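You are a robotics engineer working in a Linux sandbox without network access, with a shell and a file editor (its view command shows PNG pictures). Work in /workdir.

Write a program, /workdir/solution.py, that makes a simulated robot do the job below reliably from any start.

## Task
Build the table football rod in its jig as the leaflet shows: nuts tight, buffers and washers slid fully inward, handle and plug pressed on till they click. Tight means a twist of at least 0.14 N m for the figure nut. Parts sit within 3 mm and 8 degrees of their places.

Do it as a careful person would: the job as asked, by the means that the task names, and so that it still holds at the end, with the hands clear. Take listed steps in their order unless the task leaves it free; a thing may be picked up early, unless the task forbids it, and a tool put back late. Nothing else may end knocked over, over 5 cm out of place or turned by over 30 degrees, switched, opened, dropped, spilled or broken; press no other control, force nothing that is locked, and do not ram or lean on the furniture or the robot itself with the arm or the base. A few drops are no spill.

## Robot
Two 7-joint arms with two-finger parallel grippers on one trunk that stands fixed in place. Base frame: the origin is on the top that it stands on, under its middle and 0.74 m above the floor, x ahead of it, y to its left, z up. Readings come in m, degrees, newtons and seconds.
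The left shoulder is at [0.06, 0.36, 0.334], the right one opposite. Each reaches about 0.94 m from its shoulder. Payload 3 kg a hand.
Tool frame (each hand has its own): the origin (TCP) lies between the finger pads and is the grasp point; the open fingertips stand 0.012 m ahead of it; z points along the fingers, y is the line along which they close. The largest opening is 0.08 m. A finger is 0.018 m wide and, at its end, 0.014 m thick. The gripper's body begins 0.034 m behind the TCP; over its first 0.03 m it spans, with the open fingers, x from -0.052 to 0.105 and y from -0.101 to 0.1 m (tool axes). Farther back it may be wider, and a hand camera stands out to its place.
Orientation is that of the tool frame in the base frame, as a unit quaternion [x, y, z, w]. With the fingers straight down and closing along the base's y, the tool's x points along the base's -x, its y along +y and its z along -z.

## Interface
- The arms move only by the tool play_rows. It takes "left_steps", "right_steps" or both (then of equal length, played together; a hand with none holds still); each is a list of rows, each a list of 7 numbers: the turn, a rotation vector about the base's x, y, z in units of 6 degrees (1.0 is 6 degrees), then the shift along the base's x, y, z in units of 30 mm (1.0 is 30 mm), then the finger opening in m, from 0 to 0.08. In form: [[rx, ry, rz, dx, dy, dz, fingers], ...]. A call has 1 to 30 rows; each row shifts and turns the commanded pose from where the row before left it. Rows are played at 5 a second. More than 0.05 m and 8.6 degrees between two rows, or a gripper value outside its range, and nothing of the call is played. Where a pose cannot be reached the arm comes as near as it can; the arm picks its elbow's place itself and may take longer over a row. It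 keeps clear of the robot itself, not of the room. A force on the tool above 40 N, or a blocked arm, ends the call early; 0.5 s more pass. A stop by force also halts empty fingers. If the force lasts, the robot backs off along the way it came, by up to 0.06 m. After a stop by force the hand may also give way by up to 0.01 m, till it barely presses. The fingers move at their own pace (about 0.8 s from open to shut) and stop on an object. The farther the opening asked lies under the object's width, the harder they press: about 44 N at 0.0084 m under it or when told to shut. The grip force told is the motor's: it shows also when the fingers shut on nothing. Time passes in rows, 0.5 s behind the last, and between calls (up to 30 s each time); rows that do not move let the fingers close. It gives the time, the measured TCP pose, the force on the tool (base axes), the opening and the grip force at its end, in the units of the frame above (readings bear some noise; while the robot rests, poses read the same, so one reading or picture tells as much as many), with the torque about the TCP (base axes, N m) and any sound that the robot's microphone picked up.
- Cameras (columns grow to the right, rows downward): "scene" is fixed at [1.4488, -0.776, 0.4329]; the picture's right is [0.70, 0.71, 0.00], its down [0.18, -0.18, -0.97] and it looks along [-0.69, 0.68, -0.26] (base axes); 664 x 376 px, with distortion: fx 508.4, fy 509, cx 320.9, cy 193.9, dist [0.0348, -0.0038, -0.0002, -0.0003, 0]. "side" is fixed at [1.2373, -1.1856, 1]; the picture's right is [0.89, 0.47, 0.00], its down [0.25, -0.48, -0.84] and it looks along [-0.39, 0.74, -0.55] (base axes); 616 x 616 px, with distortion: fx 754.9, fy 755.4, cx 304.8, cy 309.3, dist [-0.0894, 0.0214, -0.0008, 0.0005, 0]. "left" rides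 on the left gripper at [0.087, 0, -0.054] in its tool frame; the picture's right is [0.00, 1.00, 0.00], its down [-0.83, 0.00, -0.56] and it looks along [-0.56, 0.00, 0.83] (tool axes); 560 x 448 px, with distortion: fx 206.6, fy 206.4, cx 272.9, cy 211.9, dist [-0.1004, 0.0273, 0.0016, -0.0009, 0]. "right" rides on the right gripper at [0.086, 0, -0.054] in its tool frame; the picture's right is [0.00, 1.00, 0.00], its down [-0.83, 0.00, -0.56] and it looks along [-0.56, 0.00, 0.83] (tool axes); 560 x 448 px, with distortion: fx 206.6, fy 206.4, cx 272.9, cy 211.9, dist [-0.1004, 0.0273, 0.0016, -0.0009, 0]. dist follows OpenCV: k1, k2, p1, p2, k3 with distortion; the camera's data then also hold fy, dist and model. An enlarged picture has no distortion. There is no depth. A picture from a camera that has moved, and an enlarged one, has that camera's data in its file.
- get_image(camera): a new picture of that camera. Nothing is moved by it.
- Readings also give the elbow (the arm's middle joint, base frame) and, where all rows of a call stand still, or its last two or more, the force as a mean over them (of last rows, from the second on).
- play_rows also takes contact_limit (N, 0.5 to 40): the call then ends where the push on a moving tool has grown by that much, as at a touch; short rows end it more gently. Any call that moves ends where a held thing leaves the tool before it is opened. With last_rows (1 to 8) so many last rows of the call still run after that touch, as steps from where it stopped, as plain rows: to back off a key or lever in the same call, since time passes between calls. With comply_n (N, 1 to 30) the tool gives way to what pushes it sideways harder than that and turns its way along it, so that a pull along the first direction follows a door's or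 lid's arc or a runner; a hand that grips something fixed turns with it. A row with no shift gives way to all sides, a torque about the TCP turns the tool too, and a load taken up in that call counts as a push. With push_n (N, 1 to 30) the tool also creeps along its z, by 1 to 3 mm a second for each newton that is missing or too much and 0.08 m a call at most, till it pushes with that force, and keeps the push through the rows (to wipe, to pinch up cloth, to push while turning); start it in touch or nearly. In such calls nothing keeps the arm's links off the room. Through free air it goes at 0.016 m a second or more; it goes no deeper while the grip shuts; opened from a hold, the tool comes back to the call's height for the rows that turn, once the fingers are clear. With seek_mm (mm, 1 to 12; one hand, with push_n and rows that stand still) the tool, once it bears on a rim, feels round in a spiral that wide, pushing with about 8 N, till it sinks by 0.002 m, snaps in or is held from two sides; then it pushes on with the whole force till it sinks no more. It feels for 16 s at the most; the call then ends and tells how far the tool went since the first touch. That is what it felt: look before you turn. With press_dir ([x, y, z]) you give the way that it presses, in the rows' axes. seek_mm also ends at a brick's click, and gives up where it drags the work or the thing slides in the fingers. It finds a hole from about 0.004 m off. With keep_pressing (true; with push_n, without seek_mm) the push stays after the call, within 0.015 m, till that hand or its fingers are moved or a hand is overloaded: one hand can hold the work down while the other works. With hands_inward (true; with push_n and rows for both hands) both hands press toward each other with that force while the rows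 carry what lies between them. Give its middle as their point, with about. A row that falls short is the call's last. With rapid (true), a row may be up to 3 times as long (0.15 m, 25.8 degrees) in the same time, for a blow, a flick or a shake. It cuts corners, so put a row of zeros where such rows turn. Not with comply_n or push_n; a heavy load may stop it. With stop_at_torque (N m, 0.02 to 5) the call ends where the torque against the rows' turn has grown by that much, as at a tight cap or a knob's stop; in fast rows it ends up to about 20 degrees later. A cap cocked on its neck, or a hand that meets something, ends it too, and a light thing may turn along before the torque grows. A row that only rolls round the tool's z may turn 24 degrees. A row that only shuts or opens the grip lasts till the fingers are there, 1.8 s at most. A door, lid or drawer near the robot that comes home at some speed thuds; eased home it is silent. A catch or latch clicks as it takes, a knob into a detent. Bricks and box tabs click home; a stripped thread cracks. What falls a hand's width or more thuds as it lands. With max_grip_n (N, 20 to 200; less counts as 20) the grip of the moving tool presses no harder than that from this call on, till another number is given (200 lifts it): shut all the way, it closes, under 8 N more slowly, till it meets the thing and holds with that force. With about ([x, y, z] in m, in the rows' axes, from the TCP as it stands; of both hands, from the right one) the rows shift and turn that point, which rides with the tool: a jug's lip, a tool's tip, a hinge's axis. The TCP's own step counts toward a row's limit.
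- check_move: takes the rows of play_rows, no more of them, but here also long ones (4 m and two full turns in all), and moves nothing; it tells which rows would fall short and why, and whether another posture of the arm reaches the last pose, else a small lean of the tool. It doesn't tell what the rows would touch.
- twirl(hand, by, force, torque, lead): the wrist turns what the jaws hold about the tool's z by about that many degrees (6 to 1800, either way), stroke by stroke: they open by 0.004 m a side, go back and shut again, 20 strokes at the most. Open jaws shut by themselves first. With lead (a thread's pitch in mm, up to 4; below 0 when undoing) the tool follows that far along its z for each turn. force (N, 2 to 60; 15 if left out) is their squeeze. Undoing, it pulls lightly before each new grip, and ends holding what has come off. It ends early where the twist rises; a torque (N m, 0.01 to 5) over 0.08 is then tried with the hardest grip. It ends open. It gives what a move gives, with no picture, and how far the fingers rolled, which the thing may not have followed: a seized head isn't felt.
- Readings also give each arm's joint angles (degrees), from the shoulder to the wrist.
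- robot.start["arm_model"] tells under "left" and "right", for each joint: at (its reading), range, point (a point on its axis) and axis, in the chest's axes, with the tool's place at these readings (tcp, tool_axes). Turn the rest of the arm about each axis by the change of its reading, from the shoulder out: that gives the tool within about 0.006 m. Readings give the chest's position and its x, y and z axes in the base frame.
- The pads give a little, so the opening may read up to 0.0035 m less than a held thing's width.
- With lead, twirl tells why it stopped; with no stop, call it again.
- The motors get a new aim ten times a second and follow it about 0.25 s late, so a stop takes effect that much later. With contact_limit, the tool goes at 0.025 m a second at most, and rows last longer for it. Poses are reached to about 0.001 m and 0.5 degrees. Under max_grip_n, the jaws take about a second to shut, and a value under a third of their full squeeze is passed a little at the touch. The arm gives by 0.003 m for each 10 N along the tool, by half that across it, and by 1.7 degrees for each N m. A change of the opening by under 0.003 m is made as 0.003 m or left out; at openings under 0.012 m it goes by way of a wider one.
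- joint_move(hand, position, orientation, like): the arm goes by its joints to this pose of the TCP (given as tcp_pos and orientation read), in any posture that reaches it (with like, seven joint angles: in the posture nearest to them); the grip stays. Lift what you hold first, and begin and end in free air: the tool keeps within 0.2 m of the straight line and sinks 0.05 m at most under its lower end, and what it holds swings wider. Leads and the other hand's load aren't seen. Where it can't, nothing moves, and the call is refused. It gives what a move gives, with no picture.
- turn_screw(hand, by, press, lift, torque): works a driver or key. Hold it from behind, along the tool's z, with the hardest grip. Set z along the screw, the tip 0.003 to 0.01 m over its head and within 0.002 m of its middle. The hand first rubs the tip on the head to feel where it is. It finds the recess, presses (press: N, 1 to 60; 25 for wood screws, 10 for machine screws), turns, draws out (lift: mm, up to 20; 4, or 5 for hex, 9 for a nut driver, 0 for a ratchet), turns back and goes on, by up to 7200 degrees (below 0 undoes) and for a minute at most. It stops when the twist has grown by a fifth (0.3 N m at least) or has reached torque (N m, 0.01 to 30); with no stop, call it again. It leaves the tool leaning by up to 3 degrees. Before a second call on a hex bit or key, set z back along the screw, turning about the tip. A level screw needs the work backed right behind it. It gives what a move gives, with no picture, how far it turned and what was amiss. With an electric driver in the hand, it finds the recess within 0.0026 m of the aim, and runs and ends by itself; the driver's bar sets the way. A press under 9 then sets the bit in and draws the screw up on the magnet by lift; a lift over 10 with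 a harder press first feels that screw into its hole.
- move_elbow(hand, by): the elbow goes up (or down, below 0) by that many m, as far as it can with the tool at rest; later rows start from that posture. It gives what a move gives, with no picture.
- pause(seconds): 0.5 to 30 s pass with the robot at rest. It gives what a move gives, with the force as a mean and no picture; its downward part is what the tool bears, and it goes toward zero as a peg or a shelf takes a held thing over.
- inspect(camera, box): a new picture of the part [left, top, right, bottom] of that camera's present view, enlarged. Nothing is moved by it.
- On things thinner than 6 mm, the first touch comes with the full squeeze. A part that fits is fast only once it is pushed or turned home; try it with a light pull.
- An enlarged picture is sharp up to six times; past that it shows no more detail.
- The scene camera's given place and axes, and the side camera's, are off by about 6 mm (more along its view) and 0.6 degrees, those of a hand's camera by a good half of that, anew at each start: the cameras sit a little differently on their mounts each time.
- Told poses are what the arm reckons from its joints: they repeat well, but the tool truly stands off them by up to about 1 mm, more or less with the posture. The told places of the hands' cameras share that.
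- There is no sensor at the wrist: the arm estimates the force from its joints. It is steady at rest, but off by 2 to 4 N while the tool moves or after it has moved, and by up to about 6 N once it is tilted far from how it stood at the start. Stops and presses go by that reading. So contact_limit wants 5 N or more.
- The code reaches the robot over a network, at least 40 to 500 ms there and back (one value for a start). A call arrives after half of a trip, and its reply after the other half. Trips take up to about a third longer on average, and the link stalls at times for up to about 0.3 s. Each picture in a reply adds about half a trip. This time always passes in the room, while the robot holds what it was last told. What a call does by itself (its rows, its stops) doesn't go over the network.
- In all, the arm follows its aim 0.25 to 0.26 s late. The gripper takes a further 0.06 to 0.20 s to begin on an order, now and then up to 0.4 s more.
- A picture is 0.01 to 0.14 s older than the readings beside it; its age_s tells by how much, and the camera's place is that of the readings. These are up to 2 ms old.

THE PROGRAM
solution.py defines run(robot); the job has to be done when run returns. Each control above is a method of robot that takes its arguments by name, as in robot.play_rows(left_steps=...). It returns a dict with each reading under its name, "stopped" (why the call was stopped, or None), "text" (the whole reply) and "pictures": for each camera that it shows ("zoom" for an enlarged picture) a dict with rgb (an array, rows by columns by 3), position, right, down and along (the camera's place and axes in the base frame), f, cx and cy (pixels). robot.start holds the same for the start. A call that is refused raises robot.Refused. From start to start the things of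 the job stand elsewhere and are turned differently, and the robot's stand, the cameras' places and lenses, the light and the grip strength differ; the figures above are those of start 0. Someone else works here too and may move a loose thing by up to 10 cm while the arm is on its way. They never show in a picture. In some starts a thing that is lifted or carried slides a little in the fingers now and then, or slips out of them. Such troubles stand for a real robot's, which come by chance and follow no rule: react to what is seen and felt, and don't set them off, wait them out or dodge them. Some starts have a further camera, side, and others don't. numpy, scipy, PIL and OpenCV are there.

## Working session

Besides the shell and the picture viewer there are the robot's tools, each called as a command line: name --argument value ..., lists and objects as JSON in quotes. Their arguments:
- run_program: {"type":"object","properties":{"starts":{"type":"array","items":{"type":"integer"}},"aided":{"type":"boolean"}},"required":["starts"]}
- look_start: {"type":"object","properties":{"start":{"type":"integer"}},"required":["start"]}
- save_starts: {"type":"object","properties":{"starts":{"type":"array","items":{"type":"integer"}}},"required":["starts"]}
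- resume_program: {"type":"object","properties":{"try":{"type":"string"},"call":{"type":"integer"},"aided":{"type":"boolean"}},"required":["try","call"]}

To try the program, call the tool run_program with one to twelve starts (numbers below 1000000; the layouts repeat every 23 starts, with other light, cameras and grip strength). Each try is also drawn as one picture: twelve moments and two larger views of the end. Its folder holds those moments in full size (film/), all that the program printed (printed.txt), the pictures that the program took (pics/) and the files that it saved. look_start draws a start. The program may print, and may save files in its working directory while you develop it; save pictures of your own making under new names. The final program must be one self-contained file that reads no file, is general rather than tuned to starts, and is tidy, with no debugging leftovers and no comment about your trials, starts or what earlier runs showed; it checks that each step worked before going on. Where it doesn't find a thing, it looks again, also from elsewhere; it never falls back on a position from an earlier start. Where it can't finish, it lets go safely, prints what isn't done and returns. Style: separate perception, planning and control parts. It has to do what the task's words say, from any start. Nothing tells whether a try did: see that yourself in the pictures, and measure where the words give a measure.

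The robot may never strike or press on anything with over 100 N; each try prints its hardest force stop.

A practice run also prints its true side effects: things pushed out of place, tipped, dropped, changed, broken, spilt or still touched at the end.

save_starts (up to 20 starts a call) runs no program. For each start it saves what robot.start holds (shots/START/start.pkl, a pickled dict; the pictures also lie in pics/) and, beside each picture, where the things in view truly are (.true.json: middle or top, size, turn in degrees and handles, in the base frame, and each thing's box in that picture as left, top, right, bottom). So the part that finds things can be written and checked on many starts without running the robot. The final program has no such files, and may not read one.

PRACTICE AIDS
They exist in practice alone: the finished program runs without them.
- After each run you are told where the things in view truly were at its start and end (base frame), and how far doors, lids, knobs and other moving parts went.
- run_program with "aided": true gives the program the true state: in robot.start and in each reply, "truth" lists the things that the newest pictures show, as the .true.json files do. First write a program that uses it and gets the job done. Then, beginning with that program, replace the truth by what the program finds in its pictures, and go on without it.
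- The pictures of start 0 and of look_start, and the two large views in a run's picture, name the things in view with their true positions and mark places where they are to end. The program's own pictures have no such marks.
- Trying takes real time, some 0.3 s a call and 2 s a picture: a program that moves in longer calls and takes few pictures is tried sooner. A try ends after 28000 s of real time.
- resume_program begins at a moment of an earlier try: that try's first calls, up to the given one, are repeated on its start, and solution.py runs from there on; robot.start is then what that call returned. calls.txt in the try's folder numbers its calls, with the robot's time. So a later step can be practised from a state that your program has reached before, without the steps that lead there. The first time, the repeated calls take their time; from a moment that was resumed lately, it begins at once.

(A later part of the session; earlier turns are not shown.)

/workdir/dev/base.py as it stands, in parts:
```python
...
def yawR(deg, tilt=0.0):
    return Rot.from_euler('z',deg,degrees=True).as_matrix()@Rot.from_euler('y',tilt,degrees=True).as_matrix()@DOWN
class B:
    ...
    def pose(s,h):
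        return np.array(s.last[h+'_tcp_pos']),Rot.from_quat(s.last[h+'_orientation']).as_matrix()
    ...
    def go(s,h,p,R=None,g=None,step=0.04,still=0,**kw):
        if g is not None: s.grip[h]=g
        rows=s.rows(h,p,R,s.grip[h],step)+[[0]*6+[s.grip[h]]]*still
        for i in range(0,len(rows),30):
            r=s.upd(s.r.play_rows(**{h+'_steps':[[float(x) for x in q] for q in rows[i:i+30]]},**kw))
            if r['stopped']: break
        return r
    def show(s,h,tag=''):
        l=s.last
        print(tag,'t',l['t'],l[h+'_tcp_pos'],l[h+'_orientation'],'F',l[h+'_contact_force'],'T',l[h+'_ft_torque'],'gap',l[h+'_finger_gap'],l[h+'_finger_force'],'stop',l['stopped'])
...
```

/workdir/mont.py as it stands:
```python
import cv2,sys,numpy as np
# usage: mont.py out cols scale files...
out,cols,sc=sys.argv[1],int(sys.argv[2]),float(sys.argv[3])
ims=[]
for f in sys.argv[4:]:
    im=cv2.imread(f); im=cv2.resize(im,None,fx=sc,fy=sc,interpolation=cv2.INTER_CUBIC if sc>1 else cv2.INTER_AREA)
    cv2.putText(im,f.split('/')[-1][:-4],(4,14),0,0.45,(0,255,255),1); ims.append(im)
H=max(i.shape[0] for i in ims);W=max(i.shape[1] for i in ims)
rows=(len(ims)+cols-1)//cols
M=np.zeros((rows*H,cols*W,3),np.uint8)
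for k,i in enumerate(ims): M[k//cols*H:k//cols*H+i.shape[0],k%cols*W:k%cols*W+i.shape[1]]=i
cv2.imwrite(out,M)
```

run_program --starts '[0]' --aided true

```text
start 0: the program ran to its end; ended at 12 s after 15 calls; force stops 0; side effects: none; picture: runs/005_start0/film.png
truly, at the start (base frame, m): figure back middle [0.62, -0.225, 0.028], turned 90.0 degrees; figure front middle [0.644, 0.301, 0.016], turned -94.0 degrees; figure back middle [0.62, -0.155, 0.028], turned 90.0 degrees; figure front middle [0.609, 0.199, 0.016], turned -155.0 degrees; figure back middle [0.62, -0.085, 0.028], turned 90.0 degrees; figure front middle [0.434, 0.351, 0.016], turned -113.0 degrees; football rod middle [0.361, 0.065, 0.035], turned 180.0 degrees; rod buffer middle [0.651, -0.315, 0.022], turned 180.0 degrees; rod washer middle [0.578, -0.315, 0.022], turned 0.0 degrees; rod buffer middle [0.581, 0.445, 0.022], turned 180.0 degrees; rod washer middle [0.578, 0.375, 0.022], turned 0.0 degrees; figure nut middle [0.66, 0.01, 0.014], turned 90.0 degrees; figure nut middle [0.66, 0.06, 0.014], turned 90.0 degrees; figure nut middle [0.66, 0.11, 0.014], turned 90.0 degrees; rod handle middle [0.651, 0.43, 0.025], turned 180.0 degrees; handle plug middle [0.596, 0.081, 0.022], turned -124.0 degrees
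truly, at the end (base frame, m): figure back middle [0.62, -0.225, 0.028], turned 90.0 degrees; figure front middle [0.644, 0.301, 0.016], turned -94.0 degrees; figure back middle [0.65, -0.16, 0.028], turned 90.0 degrees; figure front middle [0.609, 0.199, 0.016], turned -155.0 degrees; figure back middle [0.62, -0.085, 0.028], turned 90.0 degrees; figure front middle [0.434, 0.351, 0.016], turned -113.0 degrees; football rod middle [0.361, 0.065, 0.035], turned 180.0 degrees; rod buffer middle [0.651, -0.315, 0.022], turned 180.0 degrees; rod washer middle [0.578, -0.315, 0.022], turned 0.0 degrees; rod buffer middle [0.581, 0.445, 0.022], turned 180.0 degrees; rod washer middle [0.578, 0.375, 0.022], turned 0.0 degrees; figure nut middle [0.66, 0.01, 0.014], turned 90.0 degrees; figure nut middle [0.66, 0.06, 0.014], turned 90.0 degrees; figure nut middle [0.66, 0.11, 0.014], turned 90.0 degrees; rod handle middle [0.651, 0.43, 0.025], turned 180.0 degrees; handle plug middle [0.596, 0.081, 0.022], turned -124.0 degrees
t: 1.7
left_tcp_pos: [0.6238, 0.3139, 0.314]
left_orientation: [0.0, 1.0, 0.0, 0.0]
left_contact_force: [0.1, 0.0, -0.1]
left_ft_torque: [0.0, 0.01, 0.01]
left_finger_gap: 0.08
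left_finger_force: 0.0
left_joint angles: [2.0, 4.0, 2.7, 116.2, -0.2, 59.7, 4.9]
left_elbow: [0.164, 0.352, 0.6429]
right_tcp_pos: [0.5192, -0.1502, 0.2001]
right_orientation: [0.0, 1.0, 0.001, 0.001]
right_contact_force: [0.0, 2.2, -1.5]
right_ft_torque: [-0.31, -0.13, 0.01]
right_finger_gap: 0.08
right_finger_force: 0.2
right_joint angles: [17.5, 3.8, 7.0, 135.4, -0.7, 40.7, 25.0]
right_elbow: [0.1551, -0.3191, 0.6441]
right joints allow a turn about the tool's z of: [90.0, -230.0]
chest position: [0.0002, -0.0, 0.3341]
chest axes: [[1.0, 0.0, 0.0], [0.0, 1.0, 0.0], [0.0, 0.0, 1.0]] ['stopped', 'text', 't', 'left_tcp_pos', 'left_orientation', 'left_contact_force', 'left_ft_torque', 'left_finger_gap', 'left_finger_force', 'left_joint angles', 'left_elbow', 'right_tcp_pos', 'right_orientation', 'right_contact_force', 'right_ft_torque', 'right_finger_gap', 'right_finger_force', 'right_joint angles', 'right_elbow', "right joints allow a turn about the tool's z of", 'chest position', 'chest axes', 'truth', 'pictures'] [] 0.9190568923950195
taken ['stopped', 'text', 'taken', 'truth', 'pictures'] ['right'] 1.747462272644043
 t 3.9 [0.5198, 0.2494, 0.2499] [-0.001, 1.0, 0.0, 0.002] F [-1.8, -0.7, -2.6] T [0.09, -0.36, -0.07] gap 0.08 0.0 stop None
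 t 5.9 [0.5201, -0.1203, 0.1193] [-0.001, 1.0, 0.0, -0.001] F [0.2, 1.0, 0.3] T [-0.17, 0.16, 0.06] gap 0.08 0.1 stop None
2.48 times; it has an f, cx and cy of its own {'position': array([ 0.4324, -0.1196,  0.1724]), 'right': array([ 2.e-04,  1.e+00, -3.e-04]), 'down': array([0.8279, 0.    , 0.561 ]), 'along': array([ 5.610e-01, -4.000e-04, -8.279e-01]), 'f': 512.0, 'cx': 259.3, 'cy': 524.7, 'age_s': 0.049} 6.045795917510986
 t 8.6 [0.6603, -0.155, 0.0998] [0.003, 1.0, -0.003, -0.003] F [-1.1, 1.8, 0.4] T [-0.31, -0.12, 0.09] gap 0.08 0.0 stop None
every row is in reach ['stopped', 'text', 'every row is in reach', 'truth', 'pictures']
every row is in reach
every row is in reach
right hand would fall short: row 1 (row 1: joint 7 at its end (1 is at the shoulder); short by 0.0 m and 34.0 degrees; another posture of the arm reaches the last pose)
```

```bash
cd /workdir; ls runs/005*/pics; cat runs/005*/calls.txt
```

```text
000_left.json
000_left.png
000_right.json
000_right.png
000_scene.json
000_scene.png
000_side.json
000_side.png
002_right.json
002_right.png
004_left.json
004_left.png
007_right.json
007_right.png
008_zoom.json
008_zoom.png
010_right.json
010_right.png
011_zoom.json
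011_zoom.png
012_zoom.json
012_zoom.png
1 1.7 s play_rows
2 2.1 s get_image
3 3.9 s play_rows
4 4.2 s get_image
5 5.9 s play_rows
6 6.2 s get_image
7 6.8 s inspect
8 8.6 s play_rows
9 9.0 s get_image
10 9.5 s inspect
11 10.0 s inspect
12 10.6 s check_move
13 10.9 s check_move
14 11.2 s check_move
15 11.6 s check_move
```

```bash
cd /workdir; python3 mont.py m.png 3 1.15 runs/005*/pics/0{02,04,07,08,10,11,12}_*.png
```

```text
(no output)
```

View /workdir/m.png

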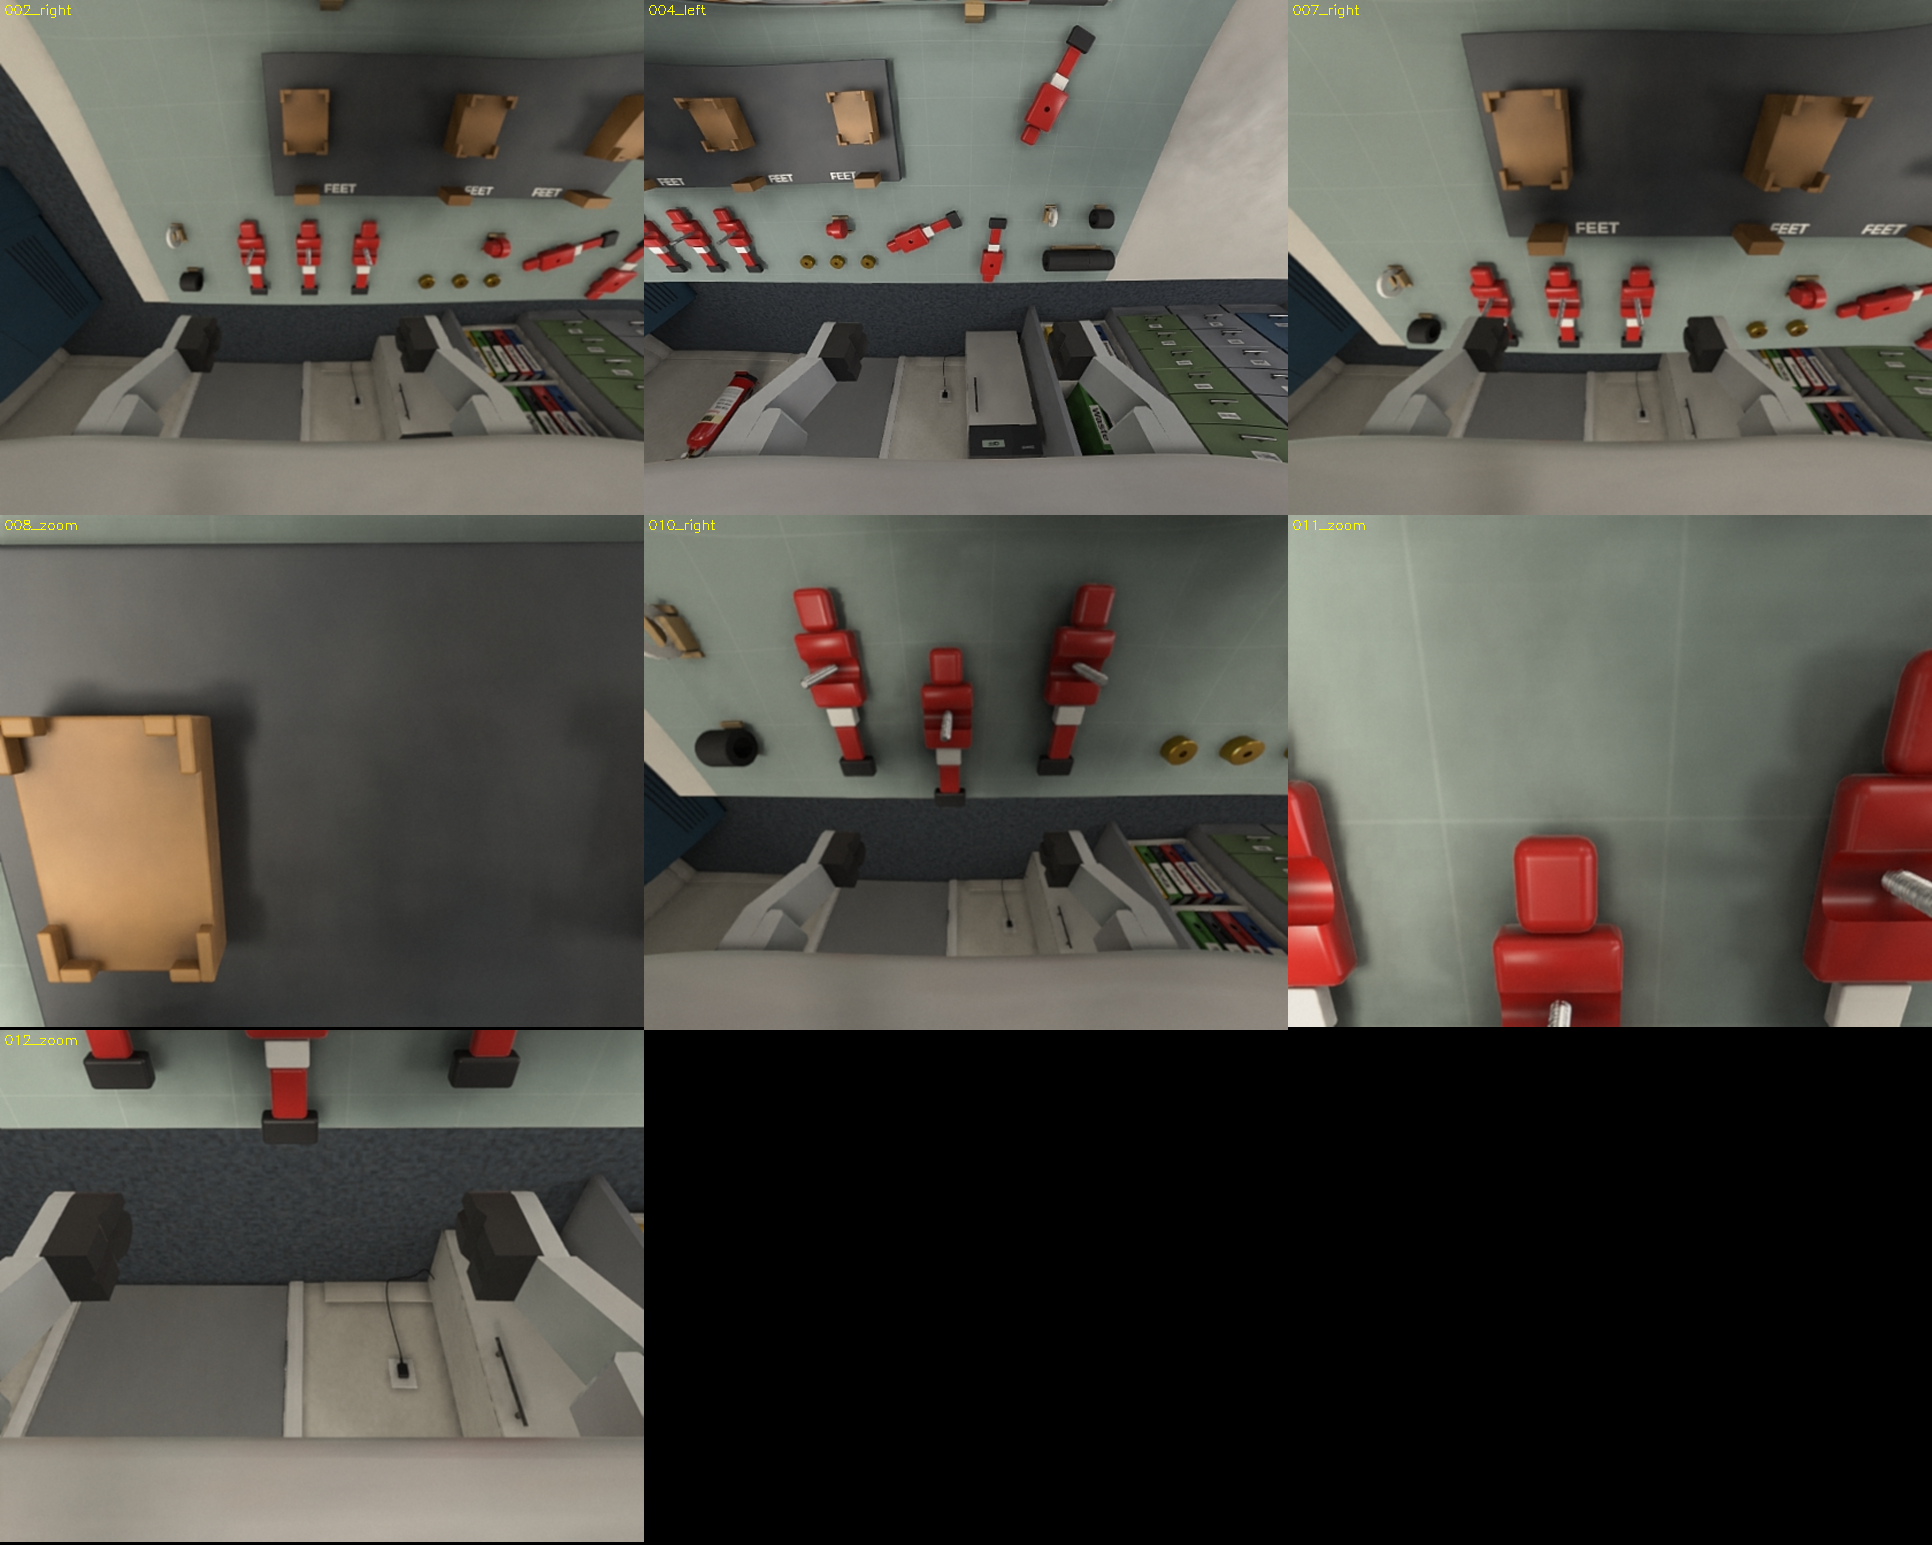

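```bash
cd /workdir; cat > dev/cam.py <<'E'
import json,cv2,numpy as np,glob
from scipy.spatial.transform import Rotation as Rot
def load(f):
    c=json.load(open(f[:-4]+'.json'))
    for k in('position','right','down','along','dist'):
        if k in c: c[k]=np.array(c[k],float)
    c['bgr']=cv2.imread(f); c['rgb']=c['bgr'][:,:,::-1].copy(); c['file']=f
    return c
def proj(c,P):
    d=np.atleast_2d(P)-c['position']; z=d@c['along']; x=d@c['right']/z; y=d@c['down']/z
    if 'dist' in c:
        k1,k2,p1,p2,k3=c['dist']; r2=x*x+y*y; s=1+k1*r2+k2*r2*r2+k3*r2**3
        x,y=x*s+2*p1*x*y+p2*(r2+2*x*x),y*s+p1*(r2+2*y*y)+2*p2*x*y
    return np.c_[c['f']*x+c['cx'],c.get('fy',c['f'])*y+c['cy']]
def ray(c,uv):
    uv=np.atleast_2d(uv).astype(float)
    K=np.array([[c['f'],0,c['cx']],[0,c.get('fy',c['f']),c['cy']],[0,0,1]])
    n=cv2.undistortPointsIter(uv[:,None],K,c.get('dist',np.zeros(5)),None,None,(3,50,1e-9))[:,0]
    d=n[:,:1]*c['right']+n[:,1:]*c['down']+c['along']
    return d/np.linalg.norm(d,axis=1,keepdims=True)
def onz(c,uv,z):
    d=ray(c,uv); return c['position']+d*((z-c['position'][2])/d[:,2:])
def tri(obs):
    A=np.zeros((3,3));b=np.zeros(3)
    for c,uv in obs:
        d=ray(c,uv)[0];M=np.eye(3)-np.outer(d,d);A+=M;b+=M@c['position']
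    return np.linalg.solve(A,b)
E
cd /workdir; python3 -c "
import sys;sys.path.insert(0,'dev')
from cam import *
a=load('runs/003_start0/pics/001_zoom.png');b=load('runs/003_start0/pics/002_zoom.png')
print('top-left',tri([(a,(112,47)),(b,(42,205))]))
print('bot-right',tri([(a,(530,245)),(b,(552,311))]))
print('bot-left',onz(b,(245,551),0.0), 'top right', ray(b,(392,6)))
tl=tri([(a,(112,47)),(b,(42,205))]); d=ray(b,(392,6))[0]; print(b['position']+d*(tl[2]-b['position'][2])/d[2])
print('rod end',tri([(a,(174,339)),(b,(274,597))]))
print('nest1 corner',tri([(a,(322,351)),(b,(470,600))]))
"
cat > dev/e2.py <<'E'
def mount(b,h):
    c=b.r.start['pictures'][h]; p=np.array(b.r.start[h+'_tcp_pos']); R=Rot.from_quat(b.r.start[h+'_orientation']).as_matrix()
    return c,R.T@(c['position']-p),R.T@np.c_[c['right'],c['down'],c['along']]
def camnow(b,h):
    c,t,M=mount(b,h); p,R=b.pose(h); A=R@M
    return dict(c,position=p+R@t,right=A[:,0],down=A[:,1],along=A[:,2])
def zoom(b,h,P,rad):
    c=camnow(b,h); q=proj(c,np.array(P)+rad*np.array([[1,0,0],[-1,0,0],[0,1,0],[0,-1,0],[0,0,.6],[0,0,-.6]]))
    lo=np.maximum(q.min(0),0);hi=np.minimum(q.max(0),[559,447])
    return b.r.inspect(camera=h,box=[int(lo[0]),int(lo[1]),int(hi[0])+1,int(hi[1])+1])
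def view(b,h,P,rad,yaw,ang,z=0.12,full=False):
    R=yawR(yaw); H=z+0.054-P[2]
    off=0.087-H*np.tan(np.radians(ang))
    p=np.array([P[0],P[1],z])-R[:,0]*off
    b.go(h,p,R,still=2); b.show(h,f'view {P} {yaw} {ang}')
    if full: b.r.get_image(camera=h)
    zoom(b,h,P,rad)
def run(robot):
    b=B(robot)
    b.go('left',[0.5,0.5,0.3])
    h='right'
    for yaw,ang in((0,0),(0,25),(0,45),(90,10),(90,40),(-80,10),(-80,40),(170,20)):
        view(b,h,[0.47,-0.15,0.035],0.045,yaw,ang,full=True)
    for yaw,ang in((90,5),(90,45),(0,0),(0,45),(-80,40)):
        view(b,h,[0.62,-0.225,0.02],0.06,yaw,ang,z=0.1,full=True)
    for yaw,ang in((-80,40),(0,0),(0,45),(90,45)):
        view(b,h,[0.578,-0.315,0.022],0.025,yaw,ang,z=0.08)
        zoom(b,h,[0.651,-0.315,0.022],0.025)
    b.go(h,[0.6,-0.2,0.14])
    for yaw,ang in((90,45),(0,0),(0,45),(-80,45)):
        view(b,h,[0.596,0.081,0.022],0.025,yaw,ang,z=0.1)
        zoom(b,h,[0.66,0.06,0.014],0.02)
    b.go(h,[0.5,-0.4,0.3],yawR(0))
    h='left'
    b.go(h,[0.55,0.3,0.15],yawR(0))
    for yaw,ang in((0,0),(0,40),(80,40),(-90,40)):
        view(b,h,[0.47,0.15,0.035],0.045,yaw,ang,full=True)
    for yaw,ang in((-90,5),(-90,45),(0,0),(0,45),(80,45)):
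        view(b,h,[0.644,0.301,0.02],0.06,yaw,ang,z=0.1,full=True)
    for yaw,ang in((80,45),(0,0),(0,45),(-90,45)):
        view(b,h,[0.651,0.43,0.025],0.06,yaw,ang,z=0.1,full=True)
    for yaw,ang in((-90,5),(-90,40)):
        view(b,h,[0.375,0.34,0.035],0.06,yaw,ang,z=0.14,full=True)
E
cat dev/base.py dev/e2.py > solution.py
```

```text
top-left [ 0.14352171 -0.18399035  0.26736944]
bot-right [0.32543005 0.19498761 0.02961134]
bot-left [[ 0.28199494 -0.18661295  0.        ]] top right [[-0.56295452  0.7329188  -0.3819846 ]]
[0.15757667 0.22010775 0.26736944]
rod end [ 0.37159393 -0.25501582  0.04026871]
nest1 corner [ 0.49760851 -0.1894081   0.04181661]
```

run_program --starts '[0]'

```text
start 0: the program ran to its end; ended at 148 s after 112 calls; force stops 0; side effects: none; picture: runs/006_start0/film.png
truly, at the start (base frame, m): figure back middle [0.62, -0.225, 0.028], turned 90.0 degrees; figure front middle [0.644, 0.301, 0.016], turned -94.0 degrees; figure back middle [0.62, -0.155, 0.028], turned 90.0 degrees; figure front middle [0.609, 0.199, 0.016], turned -155.0 degrees; figure back middle [0.62, -0.085, 0.028], turned 90.0 degrees; figure front middle [0.434, 0.351, 0.016], turned -113.0 degrees; football rod middle [0.361, 0.065, 0.035], turned 180.0 degrees; rod buffer middle [0.651, -0.315, 0.022], turned 180.0 degrees; rod washer middle [0.578, -0.315, 0.022], turned 0.0 degrees; rod buffer middle [0.581, 0.445, 0.022], turned 180.0 degrees; rod washer middle [0.578, 0.375, 0.022], turned 0.0 degrees; figure nut middle [0.66, 0.01, 0.014], turned 90.0 degrees; figure nut middle [0.66, 0.06, 0.014], turned 90.0 degrees; figure nut middle [0.66, 0.11, 0.014], turned 90.0 degrees; rod handle middle [0.651, 0.43, 0.025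], turned 180.0 degrees; handle plug middle [0.596, 0.081, 0.022], turned -124.0 degrees
truly, at the end (base frame, m): figure back middle [0.62, -0.225, 0.028], turned 90.0 degrees; figure front middle [0.644, 0.301, 0.016], turned -94.0 degrees; figure back middle [0.62, -0.155, 0.028], turned 90.0 degrees; figure front middle [0.609, 0.199, 0.016], turned -155.0 degrees; figure back middle [0.62, -0.085, 0.028], turned 90.0 degrees; figure front middle [0.434, 0.351, 0.016], turned -113.0 degrees; football rod middle [0.361, 0.065, 0.035], turned 180.0 degrees; rod buffer middle [0.651, -0.315, 0.022], turned 180.0 degrees; rod washer middle [0.578, -0.315, 0.022], turned 0.0 degrees; rod buffer middle [0.581, 0.445, 0.022], turned 180.0 degrees; rod washer middle [0.578, 0.375, 0.022], turned 0.0 degrees; figure nut middle [0.66, 0.01, 0.014], turned 90.0 degrees; figure nut middle [0.66, 0.06, 0.014], turned 90.0 degrees; figure nut middle [0.66, 0.11, 0.014], turned 90.0 degrees; rod handle middle [0.651, 0.43, 0.025], turned 180.0 degrees; handle plug middle [0.596, 0.081, 0.022], turned -124.0 degrees
022] -80 45 t 81.1 [0.588, 0.1262, 0.0995] [0.644, 0.765, 0.0, 0.001] F [-0.7, 1.2, 0.2] T [-0.14, -0.1, 0.0] gap 0.08 0.1 stop None
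view [0.47, 0.15, 0.035] 0 0 t 91.8 [0.5569, 0.1497, 0.1207] [0.0, 1.0, 0.0, 0.0] F [-1.0, 0.2, -2.9] T [-0.06, -0.21, -0.06] gap 0.08 0.1 stop None
view [0.47, 0.15, 0.035] 0 40 t 94.8 [0.4406, 0.1493, 0.1194] [0.0, 1.0, 0.0, 0.0] F [-0.4, -0.2, -1.7] T [0.08, -0.09, -0.06] gap 0.08 0.1 stop None
view [0.47, 0.15, 0.035] 80 40 t 99.3 [0.465, 0.1211, 0.1206] [-0.642, 0.767, 0.001, 0.001] F [-0.4, 1.4, 0.0] T [-0.17, -0.2, -0.07] gap 0.08 0.1 stop None
view [0.47, 0.15, 0.035] -90 40 t 106.0 [0.4693, 0.1803, 0.1205] [0.707, 0.708, 0.001, -0.002] F [-0.7, 0.3, -1.3] T [0.0, -0.06, 0.02] gap 0.08 0.0 stop None
view [0.644, 0.301, 0.02] -90 5 t 109.3 [0.644, 0.2263, 0.0995] [0.706, 0.708, -0.001, 0.001] F [-0.8, 0.0, -0.2] T [0.01, -0.26, -0.04] gap 0.08 0.1 stop None
view [0.644, 0.301, 0.02] -90 45 t 112.4 [0.6439, 0.3475, 0.101] [0.706, 0.708, -0.001, 0.002] F [-0.1, -0.4, -2.8] T [-0.02, -0.08, -0.05] gap 0.08 0.1 stop None
view [0.644, 0.301, 0.02] 0 0 t 117.1 [0.7314, 0.3009, 0.0996] [0.003, 1.0, 0.0, -0.003] F [-1.8, 1.2, -2.2] T [-0.23, -0.22, -0.1] gap 0.08 0.0 stop None
view [0.644, 0.301, 0.02] 0 45 t 120.2 [0.5968, 0.3005, 0.1] [-0.001, 1.0, 0.0, -0.001] F [-0.6, 0.2, -0.7] T [0.03, -0.19, 0.04] gap 0.08 0.0 stop None
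view [0.644, 0.301, 0.02] 80 45 t 124.5 [0.6366, 0.2545, 0.1] [-0.642, 0.767, 0.002, 0.0] F [-0.8, -0.7, -1.1] T [0.16, -0.16, -0.18] gap 0.08 0.1 stop None
view [0.651, 0.43, 0.025] 80 45 t 127.7 [0.6435, 0.3884, 0.1002] [-0.642, 0.767, 0.001, -0.001] F [-0.7, -0.2, -0.8] T [0.06, -0.15, -0.01] gap 0.08 0.2 stop None
view [0.651, 0.43, 0.025] 0 0 t 132.0 [0.7378, 0.4309, 0.0999] [-0.001, 1.0, -0.004, -0.001] F [0.5, 0.7, -0.3] T [-0.19, -0.07, -0.06] gap 0.08 0.1 stop None
view [0.651, 0.43, 0.025] 0 45 t 135.1 [0.6094, 0.4296, 0.1002] [-0.001, 1.0, 0.003, 0.003] F [0.1, -0.3, -1.2] T [-0.01, -0.16, -0.03] gap 0.08 0.1 stop None
view [0.651, 0.43, 0.025] -90 45 t 139.8 [0.6516, 0.4719, 0.0994] [0.707, 0.707, 0.0, -0.004] F [-0.1, 1.4, -1.4] T [-0.15, 0.01, -0.04] gap 0.08 0.0 stop None
view [0.375, 0.34, 0.035] -90 5 t 143.9 [0.3748, 0.267, 0.1407] [0.708, 0.706, 0.001, 0.001] F [-0.8, -0.4, -1.7] T [-0.06, -0.11, -0.01] gap 0.08 0.1 stop None
view [0.375, 0.34, 0.035] -90 40 t 146.8 [0.3751, 0.3862, 0.1398] [0.708, 0.706, 0.001, 0.002] F [-1.3, -0.7, -0.5] T [0.04, -0.27, -0.08] gap 0.08 0.0 stop None
```

```bash
cd /workdir; ls runs/006*/pics/*zoom.png | wc -l; Z=(runs/006*/pics/*zoom.png); python3 mont.py m.png 4 0.85 ${Z[@]:0:16};  python3 mont.py m2.png 4 0.85 ${Z[@]:16:13}; python3 mont.py m3.png 4 0.85 ${Z[@]:29:16}
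```

```text
44
```

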